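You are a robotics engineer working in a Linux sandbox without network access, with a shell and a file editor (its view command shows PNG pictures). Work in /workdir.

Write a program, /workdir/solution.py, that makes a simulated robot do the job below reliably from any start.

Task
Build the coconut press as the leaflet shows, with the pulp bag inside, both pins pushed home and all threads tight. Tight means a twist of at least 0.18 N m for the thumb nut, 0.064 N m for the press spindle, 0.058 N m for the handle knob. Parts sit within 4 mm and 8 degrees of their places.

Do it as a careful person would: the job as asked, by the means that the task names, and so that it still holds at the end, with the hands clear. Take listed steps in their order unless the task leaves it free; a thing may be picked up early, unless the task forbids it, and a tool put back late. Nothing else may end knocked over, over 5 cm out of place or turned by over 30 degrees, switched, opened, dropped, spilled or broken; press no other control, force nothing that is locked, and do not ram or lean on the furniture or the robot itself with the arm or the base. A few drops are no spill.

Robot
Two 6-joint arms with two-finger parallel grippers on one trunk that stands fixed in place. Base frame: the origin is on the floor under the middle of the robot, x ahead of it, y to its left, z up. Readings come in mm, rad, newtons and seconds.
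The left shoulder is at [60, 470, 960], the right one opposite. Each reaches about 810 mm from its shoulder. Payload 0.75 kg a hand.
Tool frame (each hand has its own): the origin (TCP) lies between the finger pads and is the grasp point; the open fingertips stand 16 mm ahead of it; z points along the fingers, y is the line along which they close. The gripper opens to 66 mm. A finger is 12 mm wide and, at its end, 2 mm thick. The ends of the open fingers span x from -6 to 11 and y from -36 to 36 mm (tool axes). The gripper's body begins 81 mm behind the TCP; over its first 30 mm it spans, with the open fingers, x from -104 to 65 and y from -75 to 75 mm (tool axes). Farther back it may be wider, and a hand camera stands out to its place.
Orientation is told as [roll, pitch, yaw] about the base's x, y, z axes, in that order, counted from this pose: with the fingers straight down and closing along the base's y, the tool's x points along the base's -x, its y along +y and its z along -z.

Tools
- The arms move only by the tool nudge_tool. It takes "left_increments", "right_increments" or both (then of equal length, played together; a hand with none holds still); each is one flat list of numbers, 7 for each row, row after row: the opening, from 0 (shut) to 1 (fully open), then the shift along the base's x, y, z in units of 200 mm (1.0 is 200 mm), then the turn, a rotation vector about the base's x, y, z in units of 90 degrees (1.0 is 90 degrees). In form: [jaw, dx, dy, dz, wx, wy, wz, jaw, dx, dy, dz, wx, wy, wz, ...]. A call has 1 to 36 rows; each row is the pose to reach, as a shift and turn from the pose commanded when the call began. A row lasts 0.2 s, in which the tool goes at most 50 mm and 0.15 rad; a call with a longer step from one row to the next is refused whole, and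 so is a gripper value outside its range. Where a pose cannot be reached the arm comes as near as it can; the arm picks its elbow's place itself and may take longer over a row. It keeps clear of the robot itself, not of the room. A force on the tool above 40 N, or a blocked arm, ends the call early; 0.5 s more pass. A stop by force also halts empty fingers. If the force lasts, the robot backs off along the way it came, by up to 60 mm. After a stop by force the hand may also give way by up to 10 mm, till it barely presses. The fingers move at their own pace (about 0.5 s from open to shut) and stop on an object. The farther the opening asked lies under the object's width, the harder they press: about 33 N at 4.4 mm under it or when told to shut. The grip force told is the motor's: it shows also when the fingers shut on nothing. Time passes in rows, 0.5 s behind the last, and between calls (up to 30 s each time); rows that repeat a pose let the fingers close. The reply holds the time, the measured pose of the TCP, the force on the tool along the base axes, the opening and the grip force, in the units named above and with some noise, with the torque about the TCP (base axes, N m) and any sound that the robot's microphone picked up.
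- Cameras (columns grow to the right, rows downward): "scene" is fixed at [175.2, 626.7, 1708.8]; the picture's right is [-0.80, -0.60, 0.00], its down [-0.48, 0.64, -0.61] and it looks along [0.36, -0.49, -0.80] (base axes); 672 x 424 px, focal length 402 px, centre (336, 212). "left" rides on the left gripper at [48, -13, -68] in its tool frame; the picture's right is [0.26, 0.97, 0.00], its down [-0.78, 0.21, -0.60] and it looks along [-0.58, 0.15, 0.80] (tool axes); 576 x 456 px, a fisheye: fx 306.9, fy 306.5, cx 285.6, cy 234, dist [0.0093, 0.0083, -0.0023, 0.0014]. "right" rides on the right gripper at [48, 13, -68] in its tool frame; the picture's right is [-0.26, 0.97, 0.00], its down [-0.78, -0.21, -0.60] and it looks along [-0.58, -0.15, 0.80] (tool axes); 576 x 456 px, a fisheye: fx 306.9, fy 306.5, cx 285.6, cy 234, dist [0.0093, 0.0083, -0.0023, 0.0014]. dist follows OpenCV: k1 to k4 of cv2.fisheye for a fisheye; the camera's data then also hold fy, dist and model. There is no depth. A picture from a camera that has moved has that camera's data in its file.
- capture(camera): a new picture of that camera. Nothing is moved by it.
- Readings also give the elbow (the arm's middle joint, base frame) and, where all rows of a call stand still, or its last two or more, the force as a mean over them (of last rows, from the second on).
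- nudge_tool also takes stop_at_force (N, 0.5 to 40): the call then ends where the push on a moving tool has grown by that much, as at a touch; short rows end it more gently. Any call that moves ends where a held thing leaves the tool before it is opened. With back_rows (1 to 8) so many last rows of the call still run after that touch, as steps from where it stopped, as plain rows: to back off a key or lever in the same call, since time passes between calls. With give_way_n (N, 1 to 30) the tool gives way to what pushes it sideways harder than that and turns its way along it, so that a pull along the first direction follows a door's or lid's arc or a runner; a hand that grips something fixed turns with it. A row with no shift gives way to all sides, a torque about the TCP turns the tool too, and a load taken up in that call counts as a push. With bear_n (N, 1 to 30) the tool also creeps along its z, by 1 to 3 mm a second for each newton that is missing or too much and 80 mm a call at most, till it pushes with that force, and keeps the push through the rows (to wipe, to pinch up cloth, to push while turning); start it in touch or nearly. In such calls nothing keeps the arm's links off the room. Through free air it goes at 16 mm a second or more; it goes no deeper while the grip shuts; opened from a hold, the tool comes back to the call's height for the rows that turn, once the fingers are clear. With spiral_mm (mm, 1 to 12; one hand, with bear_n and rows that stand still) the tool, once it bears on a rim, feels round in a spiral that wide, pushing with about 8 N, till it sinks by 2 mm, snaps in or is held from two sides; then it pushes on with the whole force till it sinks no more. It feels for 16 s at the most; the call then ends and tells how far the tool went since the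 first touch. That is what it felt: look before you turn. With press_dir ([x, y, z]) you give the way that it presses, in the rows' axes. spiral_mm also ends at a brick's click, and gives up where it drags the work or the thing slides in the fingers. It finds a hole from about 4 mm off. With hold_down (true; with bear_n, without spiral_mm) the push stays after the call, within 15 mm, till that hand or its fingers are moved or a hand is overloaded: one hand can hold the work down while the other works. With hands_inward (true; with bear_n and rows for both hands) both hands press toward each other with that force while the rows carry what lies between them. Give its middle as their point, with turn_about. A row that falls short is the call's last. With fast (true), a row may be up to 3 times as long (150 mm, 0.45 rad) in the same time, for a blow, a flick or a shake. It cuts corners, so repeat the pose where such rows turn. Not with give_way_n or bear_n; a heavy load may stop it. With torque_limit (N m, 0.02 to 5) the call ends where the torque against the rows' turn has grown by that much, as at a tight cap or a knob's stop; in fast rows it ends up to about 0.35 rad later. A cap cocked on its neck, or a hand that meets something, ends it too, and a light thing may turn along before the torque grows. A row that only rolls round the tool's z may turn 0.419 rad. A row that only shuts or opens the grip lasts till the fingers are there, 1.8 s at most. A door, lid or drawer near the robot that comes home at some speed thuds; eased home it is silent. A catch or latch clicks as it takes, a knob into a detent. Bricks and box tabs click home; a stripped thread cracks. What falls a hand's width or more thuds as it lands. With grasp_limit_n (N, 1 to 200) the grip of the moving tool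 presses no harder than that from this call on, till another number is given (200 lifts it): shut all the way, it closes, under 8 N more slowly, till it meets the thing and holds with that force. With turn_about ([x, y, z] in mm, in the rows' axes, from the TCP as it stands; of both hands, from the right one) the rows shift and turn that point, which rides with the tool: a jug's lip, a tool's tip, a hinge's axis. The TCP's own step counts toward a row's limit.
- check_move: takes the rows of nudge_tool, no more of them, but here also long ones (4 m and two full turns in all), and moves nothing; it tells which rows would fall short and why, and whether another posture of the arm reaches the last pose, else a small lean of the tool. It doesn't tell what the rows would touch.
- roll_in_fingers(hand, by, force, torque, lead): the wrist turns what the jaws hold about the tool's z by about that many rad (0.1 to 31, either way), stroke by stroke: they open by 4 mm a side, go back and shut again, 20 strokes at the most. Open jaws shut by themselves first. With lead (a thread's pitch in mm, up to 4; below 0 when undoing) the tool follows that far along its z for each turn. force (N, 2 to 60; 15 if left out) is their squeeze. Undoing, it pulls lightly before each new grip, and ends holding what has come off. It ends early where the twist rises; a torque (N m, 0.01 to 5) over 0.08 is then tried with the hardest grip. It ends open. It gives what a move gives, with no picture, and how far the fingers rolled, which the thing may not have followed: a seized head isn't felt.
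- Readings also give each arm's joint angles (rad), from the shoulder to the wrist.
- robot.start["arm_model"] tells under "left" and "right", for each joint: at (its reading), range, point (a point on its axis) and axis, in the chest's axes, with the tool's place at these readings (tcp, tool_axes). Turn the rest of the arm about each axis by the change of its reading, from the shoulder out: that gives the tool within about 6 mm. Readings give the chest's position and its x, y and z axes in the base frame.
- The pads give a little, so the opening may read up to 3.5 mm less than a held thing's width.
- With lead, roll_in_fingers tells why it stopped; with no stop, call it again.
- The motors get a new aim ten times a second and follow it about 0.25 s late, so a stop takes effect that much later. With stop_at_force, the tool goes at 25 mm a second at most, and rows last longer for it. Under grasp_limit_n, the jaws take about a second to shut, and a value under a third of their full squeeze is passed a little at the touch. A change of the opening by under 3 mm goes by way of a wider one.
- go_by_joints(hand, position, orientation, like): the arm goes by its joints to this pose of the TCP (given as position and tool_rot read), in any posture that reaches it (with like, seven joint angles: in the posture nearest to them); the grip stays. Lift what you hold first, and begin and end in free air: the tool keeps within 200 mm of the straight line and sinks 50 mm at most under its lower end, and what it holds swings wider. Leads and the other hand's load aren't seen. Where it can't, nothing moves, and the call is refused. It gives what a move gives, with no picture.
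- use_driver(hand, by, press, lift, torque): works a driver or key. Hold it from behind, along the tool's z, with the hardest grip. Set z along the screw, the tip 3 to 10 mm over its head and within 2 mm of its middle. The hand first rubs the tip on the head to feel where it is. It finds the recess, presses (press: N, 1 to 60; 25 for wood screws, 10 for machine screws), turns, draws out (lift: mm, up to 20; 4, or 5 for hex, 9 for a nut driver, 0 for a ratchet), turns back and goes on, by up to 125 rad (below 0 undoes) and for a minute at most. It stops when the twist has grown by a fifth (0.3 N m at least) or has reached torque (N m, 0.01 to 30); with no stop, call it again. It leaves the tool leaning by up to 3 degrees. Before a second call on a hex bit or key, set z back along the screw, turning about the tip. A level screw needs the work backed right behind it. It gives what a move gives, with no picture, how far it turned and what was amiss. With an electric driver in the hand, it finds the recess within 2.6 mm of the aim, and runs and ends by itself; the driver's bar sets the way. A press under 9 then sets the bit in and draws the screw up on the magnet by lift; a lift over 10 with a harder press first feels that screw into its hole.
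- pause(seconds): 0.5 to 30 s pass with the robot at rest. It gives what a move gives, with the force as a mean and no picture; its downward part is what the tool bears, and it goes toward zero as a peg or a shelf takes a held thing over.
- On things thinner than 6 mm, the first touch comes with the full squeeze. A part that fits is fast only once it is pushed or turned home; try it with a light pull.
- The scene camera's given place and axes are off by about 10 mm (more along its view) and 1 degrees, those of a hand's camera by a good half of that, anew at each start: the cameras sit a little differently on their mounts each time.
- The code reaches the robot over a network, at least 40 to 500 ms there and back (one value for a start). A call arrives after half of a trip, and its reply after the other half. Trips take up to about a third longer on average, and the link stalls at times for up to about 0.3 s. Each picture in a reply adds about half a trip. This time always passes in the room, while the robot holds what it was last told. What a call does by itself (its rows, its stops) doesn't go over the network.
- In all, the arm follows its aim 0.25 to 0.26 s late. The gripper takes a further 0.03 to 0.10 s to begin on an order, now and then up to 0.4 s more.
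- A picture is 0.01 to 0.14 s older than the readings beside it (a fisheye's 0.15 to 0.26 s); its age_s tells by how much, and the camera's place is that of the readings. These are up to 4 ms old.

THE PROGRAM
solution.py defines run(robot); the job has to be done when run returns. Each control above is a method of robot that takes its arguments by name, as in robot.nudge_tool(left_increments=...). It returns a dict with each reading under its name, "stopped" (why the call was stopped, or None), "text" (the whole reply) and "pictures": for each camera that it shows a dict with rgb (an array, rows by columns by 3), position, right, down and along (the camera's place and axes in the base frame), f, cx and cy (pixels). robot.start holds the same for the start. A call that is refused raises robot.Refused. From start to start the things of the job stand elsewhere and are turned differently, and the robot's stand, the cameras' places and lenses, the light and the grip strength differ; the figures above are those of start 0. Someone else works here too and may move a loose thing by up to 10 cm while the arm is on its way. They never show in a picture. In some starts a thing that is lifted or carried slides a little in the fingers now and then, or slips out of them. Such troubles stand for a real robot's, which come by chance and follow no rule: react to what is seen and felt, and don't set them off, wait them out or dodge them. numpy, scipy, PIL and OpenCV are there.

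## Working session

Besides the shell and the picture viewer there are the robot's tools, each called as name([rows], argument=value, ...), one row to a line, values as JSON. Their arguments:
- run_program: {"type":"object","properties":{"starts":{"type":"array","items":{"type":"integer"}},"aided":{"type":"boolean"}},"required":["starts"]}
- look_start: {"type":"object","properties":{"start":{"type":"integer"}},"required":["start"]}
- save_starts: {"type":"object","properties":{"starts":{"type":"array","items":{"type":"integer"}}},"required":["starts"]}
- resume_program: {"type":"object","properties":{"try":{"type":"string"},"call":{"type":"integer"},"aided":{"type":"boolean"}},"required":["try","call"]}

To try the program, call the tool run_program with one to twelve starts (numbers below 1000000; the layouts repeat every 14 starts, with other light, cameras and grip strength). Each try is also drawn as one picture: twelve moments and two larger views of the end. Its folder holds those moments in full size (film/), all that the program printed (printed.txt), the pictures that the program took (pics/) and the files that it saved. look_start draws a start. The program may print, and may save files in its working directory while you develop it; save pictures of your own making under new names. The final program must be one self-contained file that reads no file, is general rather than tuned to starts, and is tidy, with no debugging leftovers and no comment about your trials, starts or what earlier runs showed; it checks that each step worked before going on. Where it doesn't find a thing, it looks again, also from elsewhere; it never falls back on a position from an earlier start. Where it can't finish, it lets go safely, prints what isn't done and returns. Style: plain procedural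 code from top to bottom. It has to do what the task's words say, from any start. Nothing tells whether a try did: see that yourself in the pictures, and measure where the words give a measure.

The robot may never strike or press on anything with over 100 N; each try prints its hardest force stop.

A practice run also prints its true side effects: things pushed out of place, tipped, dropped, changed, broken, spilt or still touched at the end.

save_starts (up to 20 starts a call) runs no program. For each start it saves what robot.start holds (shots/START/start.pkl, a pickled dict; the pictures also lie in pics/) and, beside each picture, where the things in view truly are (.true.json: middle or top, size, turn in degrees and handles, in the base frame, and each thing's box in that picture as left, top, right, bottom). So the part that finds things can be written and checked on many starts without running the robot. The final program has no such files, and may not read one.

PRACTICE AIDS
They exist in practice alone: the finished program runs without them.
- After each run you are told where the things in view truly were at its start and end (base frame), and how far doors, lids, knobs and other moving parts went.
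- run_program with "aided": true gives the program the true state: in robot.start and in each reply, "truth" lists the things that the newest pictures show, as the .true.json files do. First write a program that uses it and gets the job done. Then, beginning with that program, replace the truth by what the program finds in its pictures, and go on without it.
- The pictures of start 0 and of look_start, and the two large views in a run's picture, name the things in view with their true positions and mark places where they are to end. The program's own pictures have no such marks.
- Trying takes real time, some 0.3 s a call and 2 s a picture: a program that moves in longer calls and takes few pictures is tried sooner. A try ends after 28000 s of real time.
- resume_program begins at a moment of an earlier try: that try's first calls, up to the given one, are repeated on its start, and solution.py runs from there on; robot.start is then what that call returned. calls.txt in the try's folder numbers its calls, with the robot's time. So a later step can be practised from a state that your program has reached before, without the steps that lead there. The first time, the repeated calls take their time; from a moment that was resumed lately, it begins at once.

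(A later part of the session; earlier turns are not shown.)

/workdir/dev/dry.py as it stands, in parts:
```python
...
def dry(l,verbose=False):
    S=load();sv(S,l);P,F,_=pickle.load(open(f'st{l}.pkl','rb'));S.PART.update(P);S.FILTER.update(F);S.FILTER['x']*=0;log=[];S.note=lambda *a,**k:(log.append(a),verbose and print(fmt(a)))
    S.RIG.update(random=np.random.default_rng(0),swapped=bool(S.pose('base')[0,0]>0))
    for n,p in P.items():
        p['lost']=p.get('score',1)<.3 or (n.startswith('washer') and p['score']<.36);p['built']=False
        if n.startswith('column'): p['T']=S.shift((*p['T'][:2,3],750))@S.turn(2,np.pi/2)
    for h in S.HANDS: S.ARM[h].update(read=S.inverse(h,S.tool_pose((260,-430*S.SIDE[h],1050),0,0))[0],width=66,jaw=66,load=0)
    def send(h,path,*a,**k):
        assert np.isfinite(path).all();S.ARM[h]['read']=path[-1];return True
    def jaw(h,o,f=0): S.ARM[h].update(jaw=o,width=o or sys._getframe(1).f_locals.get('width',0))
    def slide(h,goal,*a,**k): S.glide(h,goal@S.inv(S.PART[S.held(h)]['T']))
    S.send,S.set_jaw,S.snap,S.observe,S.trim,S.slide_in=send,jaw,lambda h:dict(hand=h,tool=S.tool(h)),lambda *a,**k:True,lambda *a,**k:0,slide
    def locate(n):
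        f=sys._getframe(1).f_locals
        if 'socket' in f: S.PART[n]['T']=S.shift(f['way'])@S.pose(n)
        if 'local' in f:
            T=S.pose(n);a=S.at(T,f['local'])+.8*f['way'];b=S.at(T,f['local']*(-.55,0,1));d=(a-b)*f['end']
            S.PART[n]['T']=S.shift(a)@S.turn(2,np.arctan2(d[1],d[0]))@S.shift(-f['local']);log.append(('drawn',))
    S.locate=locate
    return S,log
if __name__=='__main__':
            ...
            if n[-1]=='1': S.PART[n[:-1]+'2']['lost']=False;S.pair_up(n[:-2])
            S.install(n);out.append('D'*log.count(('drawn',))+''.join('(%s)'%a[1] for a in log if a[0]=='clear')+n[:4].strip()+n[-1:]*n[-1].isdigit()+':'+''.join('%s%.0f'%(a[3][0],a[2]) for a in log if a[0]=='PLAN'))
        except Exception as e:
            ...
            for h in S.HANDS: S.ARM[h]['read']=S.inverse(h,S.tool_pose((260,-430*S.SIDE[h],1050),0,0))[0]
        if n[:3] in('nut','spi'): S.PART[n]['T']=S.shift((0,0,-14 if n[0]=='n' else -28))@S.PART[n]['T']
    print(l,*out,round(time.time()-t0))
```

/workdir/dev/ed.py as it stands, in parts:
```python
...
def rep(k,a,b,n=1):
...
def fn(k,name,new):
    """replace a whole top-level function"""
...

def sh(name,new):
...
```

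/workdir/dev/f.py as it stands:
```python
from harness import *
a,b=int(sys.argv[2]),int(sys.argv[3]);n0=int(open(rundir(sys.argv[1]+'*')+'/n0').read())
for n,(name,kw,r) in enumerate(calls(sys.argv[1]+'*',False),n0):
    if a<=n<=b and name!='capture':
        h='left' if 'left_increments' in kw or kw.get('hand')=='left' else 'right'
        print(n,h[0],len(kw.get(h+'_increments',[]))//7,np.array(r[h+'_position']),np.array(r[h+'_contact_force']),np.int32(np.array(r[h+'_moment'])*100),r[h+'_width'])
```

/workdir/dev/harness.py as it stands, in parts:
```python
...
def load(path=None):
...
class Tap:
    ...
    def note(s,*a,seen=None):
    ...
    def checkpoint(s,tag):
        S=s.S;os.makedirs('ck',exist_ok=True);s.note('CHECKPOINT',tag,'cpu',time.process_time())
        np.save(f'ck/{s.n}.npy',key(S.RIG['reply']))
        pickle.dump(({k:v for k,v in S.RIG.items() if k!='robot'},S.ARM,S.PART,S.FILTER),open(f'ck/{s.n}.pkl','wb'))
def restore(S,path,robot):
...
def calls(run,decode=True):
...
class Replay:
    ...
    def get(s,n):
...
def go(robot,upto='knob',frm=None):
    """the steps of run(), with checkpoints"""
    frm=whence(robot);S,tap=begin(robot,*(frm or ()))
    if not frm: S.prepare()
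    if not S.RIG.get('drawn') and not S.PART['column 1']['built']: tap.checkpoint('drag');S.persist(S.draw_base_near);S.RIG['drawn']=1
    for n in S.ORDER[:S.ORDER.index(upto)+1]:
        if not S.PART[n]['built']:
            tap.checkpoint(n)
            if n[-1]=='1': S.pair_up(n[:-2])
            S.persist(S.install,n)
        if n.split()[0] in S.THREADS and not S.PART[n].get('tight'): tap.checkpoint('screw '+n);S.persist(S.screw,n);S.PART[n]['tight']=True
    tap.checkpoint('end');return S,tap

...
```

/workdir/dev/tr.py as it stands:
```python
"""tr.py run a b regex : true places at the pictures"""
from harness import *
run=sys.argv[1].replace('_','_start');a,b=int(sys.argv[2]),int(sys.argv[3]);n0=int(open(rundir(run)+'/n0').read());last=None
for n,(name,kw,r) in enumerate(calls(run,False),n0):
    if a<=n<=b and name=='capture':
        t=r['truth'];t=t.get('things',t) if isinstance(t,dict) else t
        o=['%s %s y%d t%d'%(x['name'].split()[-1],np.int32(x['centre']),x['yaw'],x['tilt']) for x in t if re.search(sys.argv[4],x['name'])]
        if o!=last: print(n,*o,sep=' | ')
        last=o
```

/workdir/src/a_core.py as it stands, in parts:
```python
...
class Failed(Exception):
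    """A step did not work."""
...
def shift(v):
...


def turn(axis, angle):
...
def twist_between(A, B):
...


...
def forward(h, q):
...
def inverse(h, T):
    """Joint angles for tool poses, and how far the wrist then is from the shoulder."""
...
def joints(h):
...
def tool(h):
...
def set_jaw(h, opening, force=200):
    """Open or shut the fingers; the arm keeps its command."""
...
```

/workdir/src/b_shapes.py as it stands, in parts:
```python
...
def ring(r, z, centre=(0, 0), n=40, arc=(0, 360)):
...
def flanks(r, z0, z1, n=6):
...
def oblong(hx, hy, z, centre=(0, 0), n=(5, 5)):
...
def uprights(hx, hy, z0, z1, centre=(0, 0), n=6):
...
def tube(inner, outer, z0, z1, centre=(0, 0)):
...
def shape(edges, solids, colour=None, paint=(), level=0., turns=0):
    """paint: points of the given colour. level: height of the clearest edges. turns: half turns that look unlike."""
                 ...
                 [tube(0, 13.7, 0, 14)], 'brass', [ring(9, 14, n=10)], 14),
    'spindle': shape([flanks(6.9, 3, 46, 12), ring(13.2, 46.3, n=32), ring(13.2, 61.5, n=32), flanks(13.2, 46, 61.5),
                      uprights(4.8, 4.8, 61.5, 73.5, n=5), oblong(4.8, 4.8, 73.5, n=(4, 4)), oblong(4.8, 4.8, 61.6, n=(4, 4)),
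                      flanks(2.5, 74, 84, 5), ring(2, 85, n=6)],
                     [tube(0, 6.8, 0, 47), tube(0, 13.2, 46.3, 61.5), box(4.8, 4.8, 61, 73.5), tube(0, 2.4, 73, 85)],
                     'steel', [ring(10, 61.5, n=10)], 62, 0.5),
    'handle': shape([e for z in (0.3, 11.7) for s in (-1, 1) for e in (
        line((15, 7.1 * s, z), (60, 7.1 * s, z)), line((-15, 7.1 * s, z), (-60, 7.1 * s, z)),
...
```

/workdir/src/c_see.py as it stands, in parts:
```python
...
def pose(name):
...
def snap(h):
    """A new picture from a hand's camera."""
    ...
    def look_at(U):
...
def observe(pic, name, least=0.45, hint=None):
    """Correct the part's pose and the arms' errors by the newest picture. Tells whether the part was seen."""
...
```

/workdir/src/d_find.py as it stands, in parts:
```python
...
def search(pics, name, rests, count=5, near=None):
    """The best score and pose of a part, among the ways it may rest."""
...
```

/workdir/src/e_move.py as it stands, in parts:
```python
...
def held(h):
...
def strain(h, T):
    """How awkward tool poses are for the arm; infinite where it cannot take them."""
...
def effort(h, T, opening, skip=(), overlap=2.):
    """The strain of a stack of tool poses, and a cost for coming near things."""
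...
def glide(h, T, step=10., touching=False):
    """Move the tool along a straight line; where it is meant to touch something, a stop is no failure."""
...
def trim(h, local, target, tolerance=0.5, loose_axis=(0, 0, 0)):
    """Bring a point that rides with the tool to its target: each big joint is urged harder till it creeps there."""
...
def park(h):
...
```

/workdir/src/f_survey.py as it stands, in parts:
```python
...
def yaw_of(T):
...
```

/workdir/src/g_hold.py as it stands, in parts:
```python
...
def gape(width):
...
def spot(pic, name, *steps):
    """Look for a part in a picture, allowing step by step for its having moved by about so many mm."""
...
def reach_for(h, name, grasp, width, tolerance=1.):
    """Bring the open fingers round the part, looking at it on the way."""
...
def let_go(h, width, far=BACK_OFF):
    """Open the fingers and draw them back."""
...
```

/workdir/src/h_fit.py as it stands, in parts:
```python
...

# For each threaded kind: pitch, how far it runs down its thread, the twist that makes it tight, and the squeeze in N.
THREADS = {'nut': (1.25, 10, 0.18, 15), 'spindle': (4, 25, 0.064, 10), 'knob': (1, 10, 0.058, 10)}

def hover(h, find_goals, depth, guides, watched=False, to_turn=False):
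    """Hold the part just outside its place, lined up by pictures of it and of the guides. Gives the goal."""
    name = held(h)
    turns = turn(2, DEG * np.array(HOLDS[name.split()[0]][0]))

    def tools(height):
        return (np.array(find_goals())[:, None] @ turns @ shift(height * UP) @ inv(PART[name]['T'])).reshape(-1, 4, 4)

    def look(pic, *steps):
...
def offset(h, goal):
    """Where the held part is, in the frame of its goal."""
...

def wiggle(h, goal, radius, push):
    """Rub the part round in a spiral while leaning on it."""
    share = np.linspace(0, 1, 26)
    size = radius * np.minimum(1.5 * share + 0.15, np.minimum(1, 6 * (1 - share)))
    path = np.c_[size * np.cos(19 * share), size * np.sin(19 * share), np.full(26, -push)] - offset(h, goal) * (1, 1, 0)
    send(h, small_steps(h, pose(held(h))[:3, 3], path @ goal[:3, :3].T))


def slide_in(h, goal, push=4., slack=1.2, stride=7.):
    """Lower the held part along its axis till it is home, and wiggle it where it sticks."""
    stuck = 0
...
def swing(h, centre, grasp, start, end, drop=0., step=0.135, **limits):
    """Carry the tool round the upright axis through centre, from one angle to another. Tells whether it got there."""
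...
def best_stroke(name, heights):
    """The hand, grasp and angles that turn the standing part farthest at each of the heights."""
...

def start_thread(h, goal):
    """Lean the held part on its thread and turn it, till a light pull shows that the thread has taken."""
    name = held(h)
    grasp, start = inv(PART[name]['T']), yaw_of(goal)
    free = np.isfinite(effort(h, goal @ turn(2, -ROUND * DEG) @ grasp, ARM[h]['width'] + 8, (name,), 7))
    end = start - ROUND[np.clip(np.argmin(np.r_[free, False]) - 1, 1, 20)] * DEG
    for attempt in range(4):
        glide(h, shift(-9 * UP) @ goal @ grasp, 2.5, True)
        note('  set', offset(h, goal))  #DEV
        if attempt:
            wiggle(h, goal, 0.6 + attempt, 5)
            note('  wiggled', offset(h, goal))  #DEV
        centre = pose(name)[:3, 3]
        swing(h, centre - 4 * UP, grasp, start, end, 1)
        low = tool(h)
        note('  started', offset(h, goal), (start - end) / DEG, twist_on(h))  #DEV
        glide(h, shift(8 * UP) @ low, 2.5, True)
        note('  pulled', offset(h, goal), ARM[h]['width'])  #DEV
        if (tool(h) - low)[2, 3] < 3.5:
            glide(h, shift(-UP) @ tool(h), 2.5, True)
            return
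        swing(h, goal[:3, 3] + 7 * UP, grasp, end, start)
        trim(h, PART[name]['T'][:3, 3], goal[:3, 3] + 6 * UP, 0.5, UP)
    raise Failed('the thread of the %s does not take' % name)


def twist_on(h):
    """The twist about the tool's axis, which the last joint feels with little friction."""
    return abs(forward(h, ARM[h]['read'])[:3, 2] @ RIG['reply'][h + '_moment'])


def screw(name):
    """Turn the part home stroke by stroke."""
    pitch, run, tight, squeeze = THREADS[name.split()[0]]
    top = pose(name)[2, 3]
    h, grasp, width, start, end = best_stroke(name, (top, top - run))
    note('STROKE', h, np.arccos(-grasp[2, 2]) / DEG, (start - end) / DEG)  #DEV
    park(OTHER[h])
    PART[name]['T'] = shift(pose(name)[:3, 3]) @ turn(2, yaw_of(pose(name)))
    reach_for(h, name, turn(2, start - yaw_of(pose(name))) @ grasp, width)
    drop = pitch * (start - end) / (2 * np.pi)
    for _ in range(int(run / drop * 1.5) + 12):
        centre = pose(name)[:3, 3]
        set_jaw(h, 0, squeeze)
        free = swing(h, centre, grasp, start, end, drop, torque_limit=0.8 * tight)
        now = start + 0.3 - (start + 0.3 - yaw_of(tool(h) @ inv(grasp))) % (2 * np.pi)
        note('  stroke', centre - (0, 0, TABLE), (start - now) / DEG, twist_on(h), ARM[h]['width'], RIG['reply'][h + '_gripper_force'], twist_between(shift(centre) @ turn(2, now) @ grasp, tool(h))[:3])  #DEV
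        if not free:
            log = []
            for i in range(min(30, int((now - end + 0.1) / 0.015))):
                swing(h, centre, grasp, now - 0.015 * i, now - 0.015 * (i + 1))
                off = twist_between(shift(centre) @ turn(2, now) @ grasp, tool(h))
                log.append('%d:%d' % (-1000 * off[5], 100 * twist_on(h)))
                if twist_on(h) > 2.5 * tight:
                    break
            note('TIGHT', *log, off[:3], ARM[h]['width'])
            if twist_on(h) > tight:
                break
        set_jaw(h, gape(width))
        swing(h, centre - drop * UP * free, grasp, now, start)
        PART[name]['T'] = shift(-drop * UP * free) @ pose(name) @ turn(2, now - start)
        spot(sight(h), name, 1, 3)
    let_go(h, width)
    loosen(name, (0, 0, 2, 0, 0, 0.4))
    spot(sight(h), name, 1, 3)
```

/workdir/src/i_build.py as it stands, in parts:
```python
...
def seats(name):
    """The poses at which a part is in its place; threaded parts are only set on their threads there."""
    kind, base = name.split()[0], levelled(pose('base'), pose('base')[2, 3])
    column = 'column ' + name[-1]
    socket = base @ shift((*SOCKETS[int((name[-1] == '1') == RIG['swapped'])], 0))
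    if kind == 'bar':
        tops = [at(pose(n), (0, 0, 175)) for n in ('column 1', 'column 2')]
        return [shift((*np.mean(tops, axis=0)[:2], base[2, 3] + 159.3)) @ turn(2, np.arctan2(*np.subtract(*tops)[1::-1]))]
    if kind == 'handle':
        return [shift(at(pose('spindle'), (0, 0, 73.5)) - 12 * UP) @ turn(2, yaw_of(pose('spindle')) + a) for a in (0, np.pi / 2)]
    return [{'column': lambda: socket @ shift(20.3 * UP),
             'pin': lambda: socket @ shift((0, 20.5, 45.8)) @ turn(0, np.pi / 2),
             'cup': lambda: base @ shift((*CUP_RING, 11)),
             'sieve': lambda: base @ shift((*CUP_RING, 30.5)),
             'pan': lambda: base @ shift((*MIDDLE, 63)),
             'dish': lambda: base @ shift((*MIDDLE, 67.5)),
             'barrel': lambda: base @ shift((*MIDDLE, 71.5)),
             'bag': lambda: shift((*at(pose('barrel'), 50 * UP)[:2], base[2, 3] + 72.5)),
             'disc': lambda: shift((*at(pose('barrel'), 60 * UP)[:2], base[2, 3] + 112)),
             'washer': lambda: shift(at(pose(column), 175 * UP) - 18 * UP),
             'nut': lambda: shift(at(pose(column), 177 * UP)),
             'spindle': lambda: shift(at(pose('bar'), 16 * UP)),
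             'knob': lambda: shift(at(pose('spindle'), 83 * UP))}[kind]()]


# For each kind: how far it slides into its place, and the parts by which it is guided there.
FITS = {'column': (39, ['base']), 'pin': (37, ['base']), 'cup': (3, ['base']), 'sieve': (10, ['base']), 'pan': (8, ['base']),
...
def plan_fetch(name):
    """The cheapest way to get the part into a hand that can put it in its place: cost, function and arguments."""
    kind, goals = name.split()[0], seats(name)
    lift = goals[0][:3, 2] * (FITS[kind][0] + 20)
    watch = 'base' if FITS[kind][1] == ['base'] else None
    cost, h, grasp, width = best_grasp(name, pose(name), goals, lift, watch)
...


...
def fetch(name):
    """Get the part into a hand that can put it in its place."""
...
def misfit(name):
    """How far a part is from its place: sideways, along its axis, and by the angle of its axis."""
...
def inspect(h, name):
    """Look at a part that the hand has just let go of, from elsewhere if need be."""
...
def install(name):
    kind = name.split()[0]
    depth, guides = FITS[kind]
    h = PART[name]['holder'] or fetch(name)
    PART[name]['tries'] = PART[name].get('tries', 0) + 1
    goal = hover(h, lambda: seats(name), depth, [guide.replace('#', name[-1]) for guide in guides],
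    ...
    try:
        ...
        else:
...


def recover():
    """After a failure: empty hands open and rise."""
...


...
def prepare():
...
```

```bash
cd /workdir/dev; ./L 025_5 0 9999 "PLACED|FAILED|TEXT|set |started|pulled|STROKE|stroke|TIGHT|wigg" | cut -c1-190 | head -90
```

```text
745 STROKE left 5.00 300.00
756 stroke [405.2 96.9 192.5] 299.91 0.02 26.80 15.80 [-0.5 0.2 -0.1]
763 stroke [404.7 96.7 191.4] 299.82 0.04 27.40 12.60 [0.2 0.3 -0.3]
770 stroke [405.2 96.7 190.2] 299.96 0.09 26.50 16.00 [-0.2 0.4 -0.7]
777 stroke [404.9 96.9 189.1] 299.81 0.05 26.30 15.30 [0.1 -0. 0.1]
784 stroke [404.8 96.8 188.] 299.78 0.03 27.00 12.00 [-0.3 0. 0.1]
791 stroke [405. 96.7 186.9] 299.90 0.03 27.30 12.10 [-0.5 0.5 0.1]
798 stroke [404.7 97. 185.8] 299.59 0.05 26.30 15.90 [0. 0.4 -0.4]
805 stroke [404.5 97.1 184.7] 299.11 0.19 26.30 15.90 [0.4 0.1 0.3]
812 stroke [404.4 97.6 183.7] 298.89 0.17 24.10 13.40 [6.6 -0.5 0.9]
818 TEXT stopped in row 19 (left hand): the force on the tool passed its limit at 40 N (the readings are from after the stop); the commanded pose is now the measured one
819 stroke [403.9 98.2 183.] 127.34 0.01 22.00 13.90 [8.9 -3.3 2.]
849 TIGHT 1:21 12:21 26:23 43:26 58:25 69:30 85:24 106:18 120:22 135:24 150:22 166:22 192:10 208:5 224:4 236:1 248:12 262:8 278:15 290:10 308:18 325:13 339:13 351:18 370:13 389:12 402:16 411
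876 set [-1.3 0.2 2.5]
877 started [-1.2 -0.1 -4.2] 105.00 0.08
878 pulled [-1.6 -0.8 3.4] 26.70
890 set [0.5 0.9 2.4]
891 wiggled [-0.3 0.3 2.5]
892 started [-0.3 -0.9 -3.9] 105.00 0.07
893 pulled [-0.2 -1.6 3.5] 26.70
899 set [-0.3 -0.4 2.5]
900 wiggled [-0.5 0.2 2.8]
901 started [-0.6 -0.2 -2.7] 105.00 0.08
902 pulled [-0.2 -0.3 3.9] 26.50
914 set [-0.7 0.1 -7.1]
915 wiggled [-0.8 -0.8 -7.7]
916 started [-0.9 0.3 -8.9] 105.00 0.07
917 pulled [1.6 -2. -7.1] 25.90
923 PLACED nut 2 1.26 -8.13 1.39
923 STROKE right 5.00 300.00
934 stroke [413.8 -88.8 189.6] 300.00 0.01 27.00 12.70 [-0.1 -0.2 -1.]
941 stroke [413.5 -87.4 188.9] 300.02 0.02 26.30 13.10 [0.8 -1.1 1.2]
948 stroke [413.8 -86.6 187.9] 299.97 0.01 27.00 16.50 [1.1 -1.2 -0.5]
955 stroke [413.3 -86.6 187.2] 299.95 0.01 27.30 12.50 [0.8 -0.9 -0.1]
962 stroke [414.2 -86.4 186.] 300.13 0.08 26.30 12.50 [1.1 -2.5 -2.4]
969 stroke [414.2 -86.1 185.] 300.00 0.02 26.30 13.10 [1. -1.4 -0.]
976 stroke [413.7 -86.2 184.1] 299.54 0.11 26.70 15.00 [0.8 -0.4 -1.5]
982 TEXT stopped in row 14 (right hand): the force on the tool passed its limit at 40 N (the readings are from after the stop); the commanded pose is now the measured one
983 stroke [413.9 -87.2 183.] 87.59 0.02 0.00 26.20 [-8.7 19.1 0.8]
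1013 TIGHT -15:5 -1:12 14:9 30:10 43:11 56:6 68:16 86:13 100:10 117:6 134:8 147:11 159:14 174:8 188:13 203:11 220:8 236:10 249:9 266:7 281:12 299:11 307:15 329:9 344:0 357:2 376:8 387:2 405:
1018 TEXT stopped in row 14 (right hand): the force on the tool passed its limit at 40 N (the readings are from after the stop); the commanded pose is now the measured one
1019 stroke [413. -88.7 183.2] 92.26 0.01 0.10 0.70 [-8.1 18.6 1.3]
1049 TIGHT -15:11 0:10 14:8 28:12 41:18 58:9 70:12 84:10 103:6 117:7 137:3 147:7 164:8 181:6 194:4 212:0 224:7 237:8 255:0 272:2 288:1 303:3 318:0 333:0 349:2 363:3 377:5 392:5 409:1 423:2 [
1054 TEXT stopped in row 15 (right hand): the force on the tool passed its limit at 40 N (the readings are from after the stop); the commanded pose is now the measured one
1055 stroke [416.8 -91.4 183.] 90.72 0.01 0.00 25.60 [-9.1 16.7 1.2]
1085 TIGHT -10:5 1:7 15:1 36:0 48:1 60:12 77:3 87:0 106:3 119:10 128:7 149:7 163:1 182:8 189:7 209:8 223:8 240:2 254:17 269:10 283:1 302:3 314:9 325:8 347:6 355:15 376:6 392:3 406:2 420:5 [-
1090 TEXT stopped in row 15 (right hand): the force on the tool passed its limit at 40 N (the readings are from after the stop); the commanded pose is now the measured one
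1091 stroke [414.8 -94.5 183.2] 96.05 0.01 20.50 12.20 [-4.5 13.4 1.4]
1093 TEXT stopped in row 4 (right hand): the force on the tool passed its limit at 40 N (the readings are from after the stop); the commanded pose is now the measured one
1106 TEXT stopped in row 4 (right hand): the held thing left the tool; the commanded pose is now the measured one
1123 TIGHT -1:4 -2:0 10:24 28:23 43:26 66:15 80:17 100:14 114:12 130:11 146:6 157:17 171:16 183:1 205:14 221:12 234:9 248:6 261:9 276:14 291:11 310:4 327:0 343:1 358:11 368:10 380:9 398:3 41
1128 TEXT stopped in row 20 (right hand): the torque grew by the amount asked; the commanded pose is now the measured one
1129 stroke [415.6 -102.2 182.9] 136.07 0.01 26.30 14.20 [-0.7 -5.4 -0.8]
1159 TIGHT 8:16 26:12 35:12 50:11 64:13 78:15 94:15 127:4 137:2 153:6 169:2 183:3 194:0 209:2 230:3 243:1 254:0 270:3 282:1 294:8 306:8 319:20 336:10 350:12 365:11 377:21 388:24 400:20 417:2
1185 set [-0.3 -0.2 -4.7]
1186 started [-1.6 3.5 -5.3] 105.00 0.04
1187 pulled [-1. 3. -4.9] 25.00
1193 PLACED spindle 1.06 -4.63 0.24
1193 STROKE right 25.00 135.00
1196 FAILED the spindle is not where it was
1256 FAILED the spindle was not found
```

```bash
cd /workdir/dev; python - <<'EOF'
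from harness import *
k=0
for n,(name,kw,r) in enumerate(calls('025_start5',False),745):
    if name=='capture':
        t=r['truth'];x=[(x['name'][-4:],x['centre'][2],x['yaw']) for x in t if re.search('nut|spin|knob',x['name'])]
        if x or len(t)<16: print(n,len(t),x)
EOF
./L 025_5 1160 1215 "spindle" | cut -c1-150 | tail -14; python v.py 025_5:1180,1193,1196 z=1.2 w=390 h=330 r=200
```

```text
857 16 [(' nut', 929.0, -174.0), (' nut', 747.0, 82.0), ('ndle', 782.0, 168.0)]
859 16 [(' nut', 929.0, -174.0), (' nut', 747.0, 82.0), ('ndle', 782.0, 168.0)]
863 16 [(' nut', 929.0, -174.0), (' nut', 786.0, 82.0), ('ndle', 782.0, 168.0)]
866 16 [(' nut', 929.0, -174.0)]
868 16 [(' nut', 929.0, -174.0)]
870 16 [(' nut', 929.0, -174.0)]
923 16 [(' nut', 929.0, -174.0), (' nut', 936.0, -135.0)]
1164 16 [(' nut', 929.0, -175.0), (' nut', 929.0, -50.0), ('ndle', 782.0, 168.0)]
1167 16 [(' nut', 929.0, -175.0), (' nut', 929.0, -50.0), ('ndle', 782.0, 168.0), ('knob', 758.0, -101.0)]
1170 16 [(' nut', 929.0, -175.0), (' nut', 929.0, -50.0), ('ndle', 782.0, 168.0), ('knob', 758.0, -101.0)]
1174 16 [(' nut', 929.0, -175.0), (' nut', 929.0, -50.0), ('ndle', 821.0, 168.0), ('knob', 758.0, -101.0)]
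1177 16 [(' nut', 929.0, -175.0), (' nut', 929.0, -50.0), ('ndle', 976.0, 10.0)]
1179 16 [(' nut', 929.0, -175.0), (' nut', 929.0, -50.0), ('ndle', 963.0, 10.0)]
1181 16 [(' nut', 929.0, -175.0), (' nut', 929.0, -50.0), ('ndle', 954.0, 10.0)]
1196 16 [(' nut', 929.0, -175.0), (' nut', 929.0, -50.0)]
1198 16 [(' nut', 929.0, -175.0), (' nut', 929.0, -50.0)]
1201 16 [(' nut', 929.0, -175.0)]
1204 16 [(' nut', 929.0, -175.0)]
1240 16 [(' nut', 929.0, -175.0)]
1244 16 [(' nut', 929.0, -175.0)]
1246 16 [(' nut', 929.0, -175.0)]
1172 grip spindle 25.10 26.20 [0.5 0. 0.5]
1174 saw spindle 0.60 chi 2 [1.3 0.5 0.5] [0.3 -1.6 -0.]
1177 saw spindle 0.58 chi 0 [-0.1 -0.3 -0.] [-0.3 0.1 -0.]
1177 saw spindle 0.56 chi 0 [-0. -0.1 -0.] [-0.1 0. -0.]
1179 saw spindle 0.61 chi 0 [-0. -0.1 0.] [-0.1 0. -0.1]
1181 saw spindle 0.56 chi 0 [0. -0.2 0.] [-0.1 -0. -0.]
1193 saw spindle 0.64 chi 1 [-1. 1.4 0.6] [0.2 -0.3 -0.1]
1193 PLACED spindle 1.06 -4.63 0.24
1193 CHECKPOINT screw spindle cpu 9.77
1196 saw spindle 0.30 chi 4 [-2.8 3.2 2.1] [-0.7 -0.6 -0.]
1196 saw spindle 0.40 chi 11 [6.4 10.7 3.9] [-3.4 -3.3 -0.4]
1196 FAILED the spindle is not where it was
1206 search spindle [(0.17, 388, 109, 735), (0.29, 490, 75, 740), (0.17, 495, -58, 734), (0.14, 363, 107, 736), (0.15, 501, -85, 738), (0.16, 439, 101
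1206 LOCATE spindle False 0.29 [490.1 75.5 740.5] 1.00
```

View /workdir/pics/a.png

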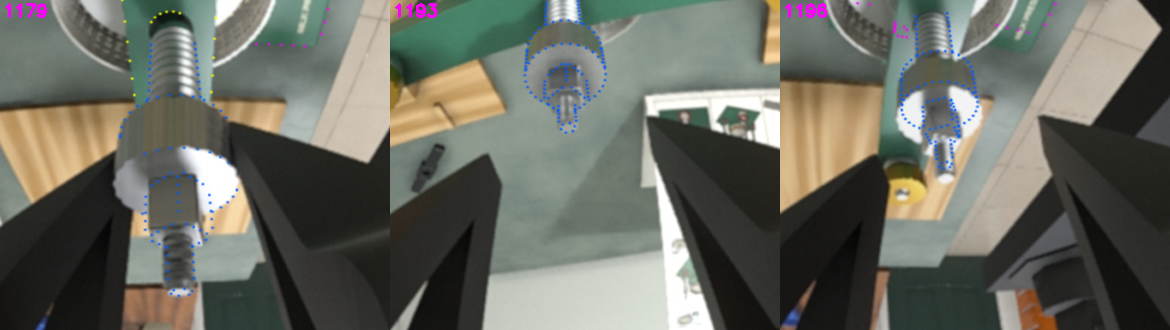

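```bash
cd /workdir/dev
python - <<'EOF'
from ed import *
sh('spindle',"""[flanks(6.9, 3, 46, 12), ring(13.2, 46.3, n=32), ring(13.2, 61.5, n=32), flanks(13.2, 46, 61.5),
                      flanks(2.5, 74, 84, 5), ring(2, 85, n=6)],
                     [tube(0, 6.8, 0, 47), tube(0, 13.2, 46.3, 61.5), tube(0, 4.8, 61, 73.5), tube(0, 2.4, 73, 85)],
                     'steel', [ring(10, 61.5, n=10)], 62""")
rep('b',"    'handle': shape(","""    'square': shape([uprights(4.8, 4.8, 61.5, 73.5, n=8), oblong(4.8, 4.8, 73.5, n=(7, 7)), oblong(4.8, 4.8, 61.6, n=(7, 7))],
                    [box(4.8, 4.8, 61, 73.5)]),
    'handle': shape(""")
s=open('../src/h_fit.py').read();a=s.index("# For each threaded kind");b=s.index("def hover(")
open('../src/h_fit.py','w').write(s[:a]+'''# For each kind: how far it goes into its place, by how many degrees it may be rocked there, and the parts that guide it.
FITS = {'column': (39, 3, ['base']), 'pin': (35.5, 4, ['base']), 'cup': (3, 4, ['base']), 'sieve': (10, 4, ['base']),
        'pan': (8, 4, ['base']), 'dish': (15, 3, ['base']), 'barrel': (23, 3, ['base']), 'bag': (68, 4, ['barrel']),
        'disc': (29, 6, ['barrel']), 'bar': (40, 1, ['column 1', 'column 2']), 'washer': (22, 12, ['column #']),
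        'nut': (16, 12, ['column #']), 'spindle': (25, 8, ['bar']), 'handle': (24, 10, ['spindle']), 'knob': (11.5, 12, ['handle'])}
# For each threaded kind: its pitch, the squeeze in N for turning it, and the twist in N m that it is given.
THREADS = {'nut': (1.25, 26, 0.29), 'spindle': (4, 14, 0.14), 'knob': (1, 14, 0.13)}
LEAD_IN = 6.5


'''+s[b:])
s=open('../src/i_build.py').read();a=s.index("# For each kind: how far");b=s.index("ORDER = ")
open('../src/i_build.py','w').write(s[:a]+s[b:])
rep('i',"; threaded parts are only set on their threads there","")
rep('i',"shift(at(pose(column), 177 * UP))","shift(at(pose(column), 175 * UP) - 12 * UP)")
rep('i',"shift(at(pose('bar'), 16 * UP))","shift(at(pose('bar'), 18 * UP) - FITS[kind][0] * UP)")
rep('i',"shift(at(pose('spindle'), 83 * UP))","shift((at(pose('spindle'), 73.5 * UP) + at(pose('handle'), 12 * UP)) / 2)")
rep('i',"FITS[kind][1] ==","FITS[kind][2] ==");rep('i',"depth, guides = FITS","depth, _, guides = FITS")
rep('i',"start_thread(h, goal)","start_thread(h, goal @ shift((depth - LEAD_IN) * UP))")
rep('h',"['handle'])}","['spindle', 'handle'])}")
fn('h','wiggle','''
def wiggle(h, goal, radius, push):
    """Rub the part round in a spiral and rock it about its axis, while leaning on it."""
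    name, share = held(h), np.linspace(0, 1, 30)
    size = np.minimum(1.5 * share + 0.15, np.minimum(1, 6 * (1 - share)))
    path = np.c_[radius * size * np.cos(19 * share), radius * size * np.sin(19 * share), np.full(30, offset(h, goal)[2] - push)]
    rock = FITS[name.split()[0]][1] * DEG * np.sqrt(radius / 2.2) * np.sin(4 * np.pi * share)
    poses = goal @ shift(path) @ turn(2, rock) @ inv(PART[name]['T'])
    send(h, np.vstack([joints(h), inverse(h, poses[np.isfinite(strain(h, poses))])[0]]))
''')
fn('e','small_steps','')
fn('h','start_thread','''
def start_thread(h, goal):
    """Set the held part on its thread and turn it, till a light pull shows that the thread has taken."""
    name = held(h)
    grasp, start = inv(PART[name]['T']), yaw_of(goal)
    free = np.isfinite(effort(h, goal @ turn(2, -ROUND * DEG) @ grasp, ARM[h]['width'] + 8, (name,), 7))
    end = start - ROUND[np.clip(np.argmin(np.r_[free, False]) - 2, 1, 12)] * DEG
    for attempt in range(3):
        slide_in(h, goal, 3 + attempt, 3)
        centre = pose(name)[:3, 3]
        swing(h, centre - 3 * UP, grasp, start, end, 1)
        low = tool(h)
        note('  started', offset(h, goal), (start - end) / DEG, twist_on(h))  #DEV
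        glide(h, shift(7 * UP) @ low, 2.5, True)
        note('  pulled', offset(h, goal), ARM[h]['width'])  #DEV
        if (tool(h) - low)[2, 3] < 3.5:
            glide(h, shift(-UP) @ tool(h), 2.5, True)
            return
        swing(h, centre + 3 * UP, grasp, end, start)
    raise Failed('the thread of the %s does not take' % name)
''')
fn('h','twist_on','''
def twist_on(h):
    """The twist against a clockwise turn about the tool's axis, which the last joint feels with little friction."""
    return -forward(h, ARM[h]['read'])[:3, 2] @ RIG['reply'][h + '_moment']


def stroke(h, name, grasp, start, end, slack):
    """Grip the part and turn it, in short steps once the slack is used up. Gives the angle reached and whether it is tight."""
    pitch, squeeze, wanted = THREADS[name.split()[0]]
    centre, angle, twists = pose(name)[:3, 3], start, [0, 0]
    set_jaw(h, 0, squeeze)
    while angle > end + 0.02 and min(twists[-2:]) < wanted:
        step = min(0.05 if twists[-1] > 0.6 * wanted else max(slack * 2 * np.pi / pitch - start + angle, 0.27), angle - end)
        drop = pitch * step / (2 * np.pi)
        free = swing(h, centre, grasp, angle, angle - step, drop)
        centre, angle = centre - drop * UP, angle - step
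        twists.append(twist_on(h))
        off = twist_between(shift(centre) @ turn(2, angle) @ grasp, tool(h))
        note('    step', step, twists[-1], off[:3], off[5] / DEG, ARM[h]['width'])  #DEV
        if not free or norm(off[:2]) > 3.5:
            return start + 0.3 - (start + 0.3 - yaw_of(tool(h) @ inv(grasp))) % (2 * np.pi), False
    return angle, min(twists[-2:]) >= wanted
''')
fn('h','screw','')
rep('i',"def recover():",'''def screw(name):
    """Turn the part home, stroke by stroke."""
    pitch = THREADS[name.split()[0]][0]
    h, grasp, width, start, end = best_stroke(name, (pose(name)[2, 3], seats(name)[0][2, 3]))
    note('STROKE', h, np.arccos(-grasp[2, 2]) / DEG, (start - end) / DEG)  #DEV
    middle = at(grasp, PAD)
    park(OTHER[h])
    stand_upright(name, middle, start)
    reach_for(h, name, grasp, width)
    for _ in range(45):
        stand_upright(name, middle, start)
        angle, tight = stroke(h, name, grasp, start, end, misfit(name)[1] - 1.8)
        note('  stroke', pose(name)[:3, 3] - (0, 0, TABLE), misfit(name)[1], (start - angle) / DEG, twist_on(h))  #DEV
        PART[name]['T'] = shift(pitch * (angle - start) / (2 * np.pi) * UP) @ pose(name)
        if tight:
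            RIG.get('after', lambda *a: 0)(h, name, grasp, angle)  #DEV
            break
        set_jaw(h, gape(width))
        swing(h, pose(name)[:3, 3], grasp, angle, start)
        spot(sight(h), name, 1, 3)
        trim(h, PAD, at(pose(name), middle), 1.3)
    let_go(h, width)
    inspect(h, name)
    note('TIGHT', name, tight, *misfit(name))  #DEV
    if not tight or misfit(name)[1] > 3.5:
        raise Failed('the %s did not come tight in its place' % name)


def stand_upright(name, pivot, yaw):
    """A round part on its thread stands upright, and may be taken as turned to any angle."""
    PART[name]['T'] = shift(at(pose(name), pivot)) @ turn(2, yaw) @ shift(-pivot)


def find_square():
    """Turn the spindle's pose to the faces of its square, as close pictures show them."""
    yaws, matches, pics = np.arange(0, 90, 5) * DEG, 0, []
    for _ in range(3):
        pics.append(look_at(at(pose('spindle'), 68 * UP), 55, unlike=pics))
        if spot(steadied(pics[-1]), 'spindle', 0.5, 2):
            cov = np.diag([0.3, 0.3, 0.3, 0.002, 0.002, 0.01]) ** 2
            matches += np.array([fit(pics[-1:], 'square', pose('spindle') @ turn(2, yaw), cov)[2] for yaw in yaws]) ** 3
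    mean = np.sum(matches * np.exp(4j * yaws))
    if not mean:
        raise Failed('the square of the spindle was not seen')
    PART['spindle']['T'] = pose('spindle') @ turn(2, np.angle(mean) / 4)
    note('SQUARE', yaw_of(pose('spindle')) / DEG, np.int32(100 * matches))  #DEV


def recover():''')
rep('i',"    h = PART[name]['holder'] or fetch(name)\n","    if name == 'handle' and not PART[name]['holder']:\n        find_square()\n    h = PART[name]['holder'] or fetch(name)\n")
fn('g','sight','''
def steadied(pic):
    """The new picture, with its camera's place corrected by the big things in it."""
    for name in ('fingers', 'rack', 'board'):
        observe(pic, name, 0.55)
    pic['base'] = spot(pic, 'base', 0.7, 4)
    if PART['bar']['built']:
        pic['base'] |= observe(pic, 'bar', 0.55)
    return pic


def sight(h):
    return steadied(snap(h))
''')
s=open('harness.py').read()
s=s.replace("    if not frm: S.prepare()\n","""    if not frm: S.prepare()
    if os.path.exists('/workdir/dev/hook.py'): exec(open('/workdir/dev/hook.py').read(),S.__dict__)
""").replace("if k!='robot'","if k not in('robot','after')")
open('harness.py','w').write(s)
EOF
python - <<'EOF'
from harness import *
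S=load()
for n,(name,kw,r) in enumerate(calls('025_start5',False),745):
    if n in (805,812,976): h='left' if n<900 else 'right';print(r[h+'_moment'])
EOF
cat > hook.py <<'EOF'
def after(h,name,grasp,angle):
    if name!='knob': return
    set_jaw(h,0);c=pose(name)[:3,3];log=[]
    for i in range(14):
        swing(h,c,grasp,angle-.04*i,angle-.04*(i+1));log.append('%d:%d'%(-1000*twist_between(shift(c)@turn(2,angle)@grasp,tool(h))[5],100*twist_on(h)))
    note('TIGHT hard',*log)
RIG['after']=after
EOF
python - <<'EOF'
s=open('/workdir/dev/dry.py').read()
s=s.replace("    S.locate=locate\n","    S.locate=locate;S.start_thread=lambda h,g:slide(h,g);S.fit=lambda *a:(0,0,np.random.rand())\n    S.twist_on=lambda h:.3*(S.misfit(sys._getframe(1).f_locals['name'])[1]<.5)\n")
s=s.replace("S.install(n);out","S.install(n);n.split()[0] in S.THREADS and S.screw(n);out").replace("for a in log if a[0]=='PLAN'))","for a in log if a[0]=='PLAN')+''.join('/%s%.0f,%.0f'%(a[1][0],*a[2:]) for a in log if a[0]=='STROKE'))")
s=s[:s.index("        if n[:3] in('nut'")]+s[s.index("    print(l,*out"):]
open('/workdir/dev/dry.py','w').write(s)
EOF
bash D | sort -n
```

```text
[0.35, 0.11, 0.18]
[-0.15, -0.14, 0.17]
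[-0.25, 0.34, 0.09]
0 [506   7]['bag', 'washer 2', 'knob'] colu1:h6 pin1:p6 cup:h8 siev:p6 DDbar:p7 nut1:c9p6/l45,75/l0,300/l35,120/l40,120 14
1 [428   3]['cup', 'bag', 'nut 1', 'knob'] colu1:h5 DDDDbar:p13 nut1:p6/l0,300/r0,300/l40,120/l45,120 17
2 [427   7]['bag'] colu2:h4 wash2:c7p5/r0,300 nut2:p7/l0,300/l35,120/l40,120 12
3 [432  13]['nut 2'] colu2:h5 pin2:h5 bar:p6/r15,180/l0,300/l35,120/l40,120 10
4 [441 -17][] (spindle)pin1:p2 pin2:h8/r5,300/l5,300/r30,165/r40,165 13
5 [368   3]['cup', 'nut 1']/l5,300 nut2:p10/r5,300/l25,135/l30,135 15
6 [389 -39]['washer 1', 'spindle']/r40,120/r0,300/r40,165/r35,150 15
7 [426   3]['sieve'] colu1:h6 wash1:p7/l0,300/r0,300/l40,120/l45,120 12
8 [444  -4]['sieve', 'nut 1'] pin1:h5 Dbar:p9/r45,105/r5,300 spin:p6/r35,150 !handle<fetch:221>/r40,150 24
9 [443   9]['nut 1', 'knob'] colu1:h6 bar:p9/l40,105/l5,300/l25,150/l35,150 12
10 [429  11]['sieve', 'bag', 'nut 1'] colu1:h6 DDbar:p10/l0,300/r0,300/l35,120 hand:p6/l40,120 15
11 [513  14][] colu1:h10 cup:p6 !pan<move_aside:50> Dbar:h11 wash1:p7 nut1:p6/l55,75/l0,300/l45,120 hand:p7/l50,120 13
12 [373 -35]['disc']/r5,300/l0,300 spin:p9/r20,165/r20,165 15
13 [468 -53][] cup:c4p2 bar:p9 wash1:p6/r50,90/r0,300/r35,120/r35,120 16
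```

```bash
cd /workdir/dev; python - <<'EOF'
from ed import *
rep('h','''about the tool's axis, which the last joint feels with little friction."""
    return -forward(h, ARM[h]['read'])[:3, 2] @ RIG['reply'][h + '_moment']''','''about the upright, as the last joint feels it with little friction."""
    return forward(h, ARM[h]['read'])[:3, 2] @ RIG['reply'][h + '_moment'] / tool(h)[2, 2]''')
EOF
```

```text
(no output)
```

resume_program(try="025_start5", call=923, aided=true)

```text
start 5: the program ran to its end; ended at 2671 s after 396 calls; force stops 1, the hardest at 40 N; side effects: pr knob is still touched; picture: runs/026_start5/film.png
truly, at the start (base frame, mm): press base middle [461.0, 28.0, 775.0], turned -91.0 degrees; square column middle [526.0, -292.0, 839.0], turned -90.0 degrees; locking pin middle [351.0, -262.0, 766.0], turned -90.0 degrees; thick washer middle [488.0, -262.0, 753.0], turned -33.0 degrees; square column middle [526.0, -362.0, 839.0], turned -90.0 degrees; locking pin middle [351.0, -318.0, 766.0], turned -90.0 degrees; thick washer middle [490.0, -317.0, 753.0], turned 41.0 degrees; milk cup middle [288.0, 76.0, 756.0], turned -21.0 degrees; little sieve middle [395.0, 482.0, 752.0], turned 21.0 degrees; spouted pan middle [526.0, 415.0, 759.0], turned -170.0 degrees; drain dish middle [554.0, 244.0, 763.0], turned -90.0 degrees; perforated barrel middle [428.0, 238.0, 785.0], turned -90.0 degrees; pulp bag middle [372.0, -162.0, 777.0], turned -35.0 degrees; pressure disc middle [349.0, 347.0, 770.0], turned -81.0 degrees; cross bar middle [570.0, -315.0, 766.0], turned 90.0 degrees; turning handle middle [682.0, -279.0, 746.0], turned -51.0 degrees
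truly, at the end (base frame, mm): press base middle [381.0, 9.0, 775.0], turned -86.0 degrees; square column middle [406.0, 107.0, 849.0], turned 93.0 degrees; locking pin middle [397.0, 106.0, 786.0], turned -83.0 degrees; thick washer middle [406.0, 106.0, 919.0], turned 57.0 degrees; thick washer middle [421.0, -82.0, 919.0], turned 106.0 degrees; milk cup middle [319.0, 4.0, 767.0], turned -17.0 degrees; little sieve middle [317.0, 2.0, 783.0], turned 112.0 degrees; spouted pan middle [401.0, 11.0, 813.0], turned -87.0 degrees; drain dish middle [414.0, 12.0, 821.0], turned -15.0 degrees; perforated barrel middle [415.0, 11.0, 847.0], turned -54.0 degrees; pulp bag middle [415.0, 12.0, 839.0], turned -93.0 degrees; pressure disc middle [416.0, 10.0, 872.0], turned 11.0 degrees; cross bar middle [414.0, 12.0, 907.0], turned 94.0 degrees; turning handle middle [413.0, 12.0, 961.0], turned 84.0 degrees; thumb nut middle [406.0, 106.0, 929.0], turned -174.0 degrees; thumb nut middle [421.0, -83.0, 929.0], turned -50.0 degrees
Failed: the thread of the knob does not take @ run:4 go:95 persist:1961 persist:1957 install:1878 start_thread:1605
```

```bash
cd /workdir/dev; cat > S <<'EOF'
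#!/bin/bash
# S run from to : screwing log in short
./L $1 ${2:-0} ${3:-99999} "PLACED|FAILED|TEXT|started|pulled|STROKE|stroke|TIGHT|wigg|step|SQUARE" | python3 -c "
import sys,re,numpy as np
o=''
for l in sys.stdin:
    w=re.sub(r'[][]',' ',l).split()
    if w[1]=='step': d=np.hypot(float(w[4]),float(w[5]));o+=' %d'%round(100*float(w[3]))+('(%.0fmm)'%d if d>2.5 else '')
    elif w[1]=='stroke': o+=' @%.1f|'%float(w[5])
    elif w[1]=='wiggled': o+='~'
    else: o+='\n'+l.strip()[:130]
print(o)"
EOF
chmod +x S; ./S 026_5
```

```text
923 STROKE right 5.00 300.00 -5 @7.2| -1 @6.4| -2 @5.4| -4 @4.7| 5 @3.5| 9 2 5 0 @2.7| 0 6 4 8 9 11 6 4 6 6 3 3 3 7 10 5 17 2 20 33 29 @1.5| 32 40 @0.3|
1024 TIGHT nut 2 True 0.57 0.23 0.03
1056 started [-1.8 1.5 0.3] 90.00 -0.13
1057 pulled [-0.5 1.1 0.4] 25.10
1063 PLACED spindle 0.78 17.61 0.44
1063 STROKE left 25.00 135.00 0(5mm) @17.3| 7(4mm) @15.6| 5(3mm) @14.1| 3(5mm) @12.8| 3(4mm) @11.5| -8(4mm) @10.0| 3(3mm) @8.4| 4(4mm) @6.9| 1(3mm) @5.2| 9(5mm) @4.0| 6 14 20 2 7 12 8 2 @2.7| 17 19 @1.7|
1185 TIGHT spindle True 1.42 1.44 0.01
1192 SQUARE -6.16 [19 17 8 14 18 15 16 14 12 34 45 49 64 143 138 127 80 49]
1229 PLACED handle 0.74 -0.47 0.79~
1264 started [4.3 -0.4 -1.4] 90.00 -0.01
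1265 pulled [3.9 -0.2 6.3] 22.80
1268 started [4. -0.3 -1.3] 90.00 0.01
1269 pulled [4.1 -0.7 8.] 22.80
1272 started [2.2 -0.6 -0.8] 90.00 0.07
1273 pulled [3. -0.8 8.5] 22.80
1275 FAILED the thread of the knob does not take
1307 started [3.9 -0.1 -0.2] 90.00 0.06
1308 pulled [4.8 0.6 9.1] 22.80
1311 started [3.7 -0.5 0.4] 90.00 0.06
1312 pulled [4.3 -0.1 10.9] 22.80
1316 started [3.2 -0.6 0.6] 90.00 0.03
1317 pulled [3.7 -0.8 10.1] 22.80
1319 FAILED the thread of the knob does not take
```

```bash
cd /workdir/dev; ./L 026_5 1240 1264 "slide|wigg|grip|lined|saw (knob|spin|hand)" | cut -c1-60 | tr '\n' ';'; python tr.py 026_5 923 1300 "knob|spindle|base" | cut -c1-120 | awk 'NR%2==0 || $1>1180'; python v.py 026_5:1229,1248,1252 z=1.2 w=390 h=330 r=200
```

```text
1245 grip knob 22.80 24 [0.6 0. 0.9];1247 saw knob 0.82 chi 1 [0.4 -0.4 0.8] [-1.5 -1. 0.];1249 saw knob 0.77 chi 0 [0.2 -0.3 -0.] [-0.3 -0.3 0.];1249 saw knob 0.74 chi 0 [0.1 -0. -0.] [-0. -0.1 0.];1249 saw spindle 0.39 chi 2 [-2.7 -1.2 -0.1] [0.2 -0.4 -1.];1249 saw spindle 0.70 chi 0 [-1. 1.7 0.1] [-0.2 0.1 0.1];1249 saw handle 0.84 chi 1 [-0.7 0.6 0.5] [-0.2 -0.1 -0.];1251 saw knob 0.77 chi 0 [0. 0.1 -0.] [0. -0.1 -0.];1251 saw spindle 0.44 chi 1 [-0.5 0.2 -0.2] [-0.1 -0.2 0.];1251 saw handle 0.86 chi 0 [-0.1 -0.1 -0.1] [0.1 0.1 -0.1];1253 saw knob 0.77 chi 0 [0. 0.1 -0.] [0. -0. -0.];1253 saw spindle 0.54 chi 0 [-0.1 0.4 -0.1] [0. -0.1 -0.];1253 saw handle 0.80 chi 0 [0.2 -0.1 -0.1] [-0. 0. 0.];1259 lined [-0.1 0.3 1.6 0.4 -0.6 -0.5];1260 slide [1.4 0.5 5.7] 4.10;1261 slide [0.1 0.3 4.7] -1.29;1262 wiggled [-0.2 -0.3 -0.4];1263 slide [0.8 0.8 -1.5] -3;1028 | base [381   9 775] y-86 t0 | spindle [ 384 -444  782] y168 t0
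1038 | base [381   9 775] y-86 t0 | spindle [412  10 970] y10 t2
1042 | base [381   9 775] y-86 t0 | spindle [414  10 956] y10 t1
```

View /workdir/pics/a.png

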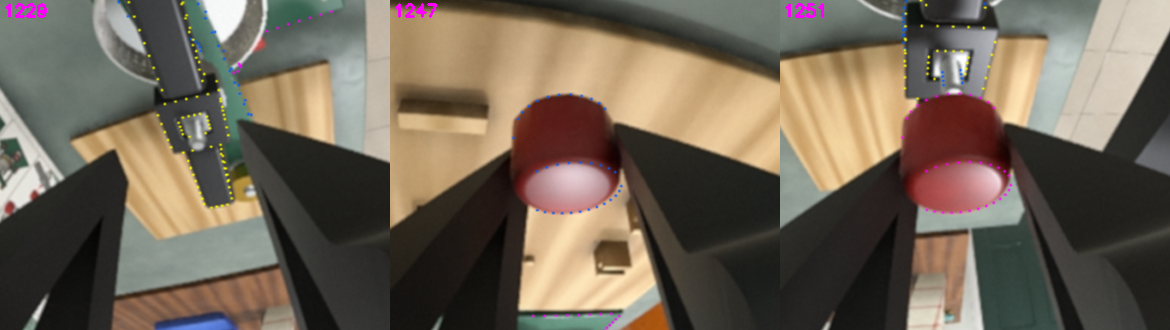

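```bash
cd /workdir/dev; ./L 026_5 1070 1150 "step" | cut -c1-60 | head -6; ./L 026_5 1264 1319 "slide|wigg|lined|saw (knob)" | cut -c1-66 | tr '\n' ';'; echo; python f.py 026_start5 1259 1269; python v.py 026_5:1277,1281,1285 z=2 w=390 h=330 r=150
```

```text
1080 step 2.36 -0.00 [-3.8 -2.9 -0.7] -0.53 25.40
1089 step 2.36 0.07 [-3.6 -2. -0.3] -0.35 25.40
1100 step 2.36 0.05 [-3.1 -1.6 0.9] -0.18 25.40
1107 step 2.36 0.03 [-3.9 -2.7 0.3] -0.50 25.40
1115 step 2.36 0.03 [-3.2 -2. -1.4] -0.49 25.40
1122 step 2.36 -0.08 [-3.6 -1.8 -2.3] -0.58 25.40
1267 slide [0.8 1.2 -0.8] -3.38;1271 slide [-0.2 0.4 0.3] -3.18;1277 saw knob 0.79 chi 0 [0.2 -0.5 -0.5] [-0.5 -0.1 0.];1277 saw knob 0.80 chi 0 [0. -0. -0.] [-0.1 -0. 0.];1280 saw knob 0.62 chi 4 [0.1 -2.1 0.7] [-0. 0.1 -0.1];1282 saw knob 0.30 chi 0 [-0. -0.1 0.2] [0. -0.1 -0.];1284 saw knob 0.34 chi 0 [-0. -0. -0.1] [0.3 0. -0.];1294 lined [0.5 0.4 2.7 0.6 -0.9 -0.6];1295 saw knob 0.36 chi 0 [-0.3 -0. -0.] [0.1 -0.1 -0.];1303 lined [-0.2 -0. 1.6 0.4 -0.7 -0.6];1304 slide [1. 0.7 6.1] 4.11;1305 slide [1.9 1.2 3.2] -0.94;1306 slide [1.8 1.2 0.1] -3;1310 slide [1.2 0.7 0.6] -3.76;1314 slide [1.1 0.8 0.3] 2.70;1315 slide [0.7 0.6 1.6] -5;
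1259 r 3 [ 410.2   19.2 1007.7] [-2.4 -1.8 -2.1] [-5  1  5] 22.8
1260 r 7 [ 411.7   19.  1002.1] [5.3 4.3 1.2] [-13  15  12] 22.8
1261 r 7 [ 410.4   18.9 1001.2] [-10.4 -11.4  -5.3] [ 30 -13  -6] 22.8
1262 r 34 [410.1  18.6 996. ] [-9.3 -9.  -7.4] [ 27 -16 -10] 22.8
1263 r 6 [411.4  19.3 994.9] [9.2 9.4 4. ] [-9  4 -1] 22.8
1264 r 15 [409.2  21.5 997.6] [-1.  -3.9 -1. ] [19  3 10] 22.8
1265 r 7 [ 408.8   21.5 1005.2] [-3.2 -6.1 -3.1] [16 -2  5] 22.8
1266 r 15 [ 411.4   19.6 1000. ] [ -9.3 -10.   -6.1] [ 25 -16 -14] 22.8
1267 r 7 [411.4  19.6 995.6] [16.3 15.8  9.3] [-47  17  11] 22.8
1268 r 15 [409.   21.7 997.6] [-3.7 -9.6 -3.8] [  7 -13   2] 22.8
1269 r 7 [ 409.    21.3 1007. ] [3.4 8.7 2.7] [-26  16 -14] 22.8
```

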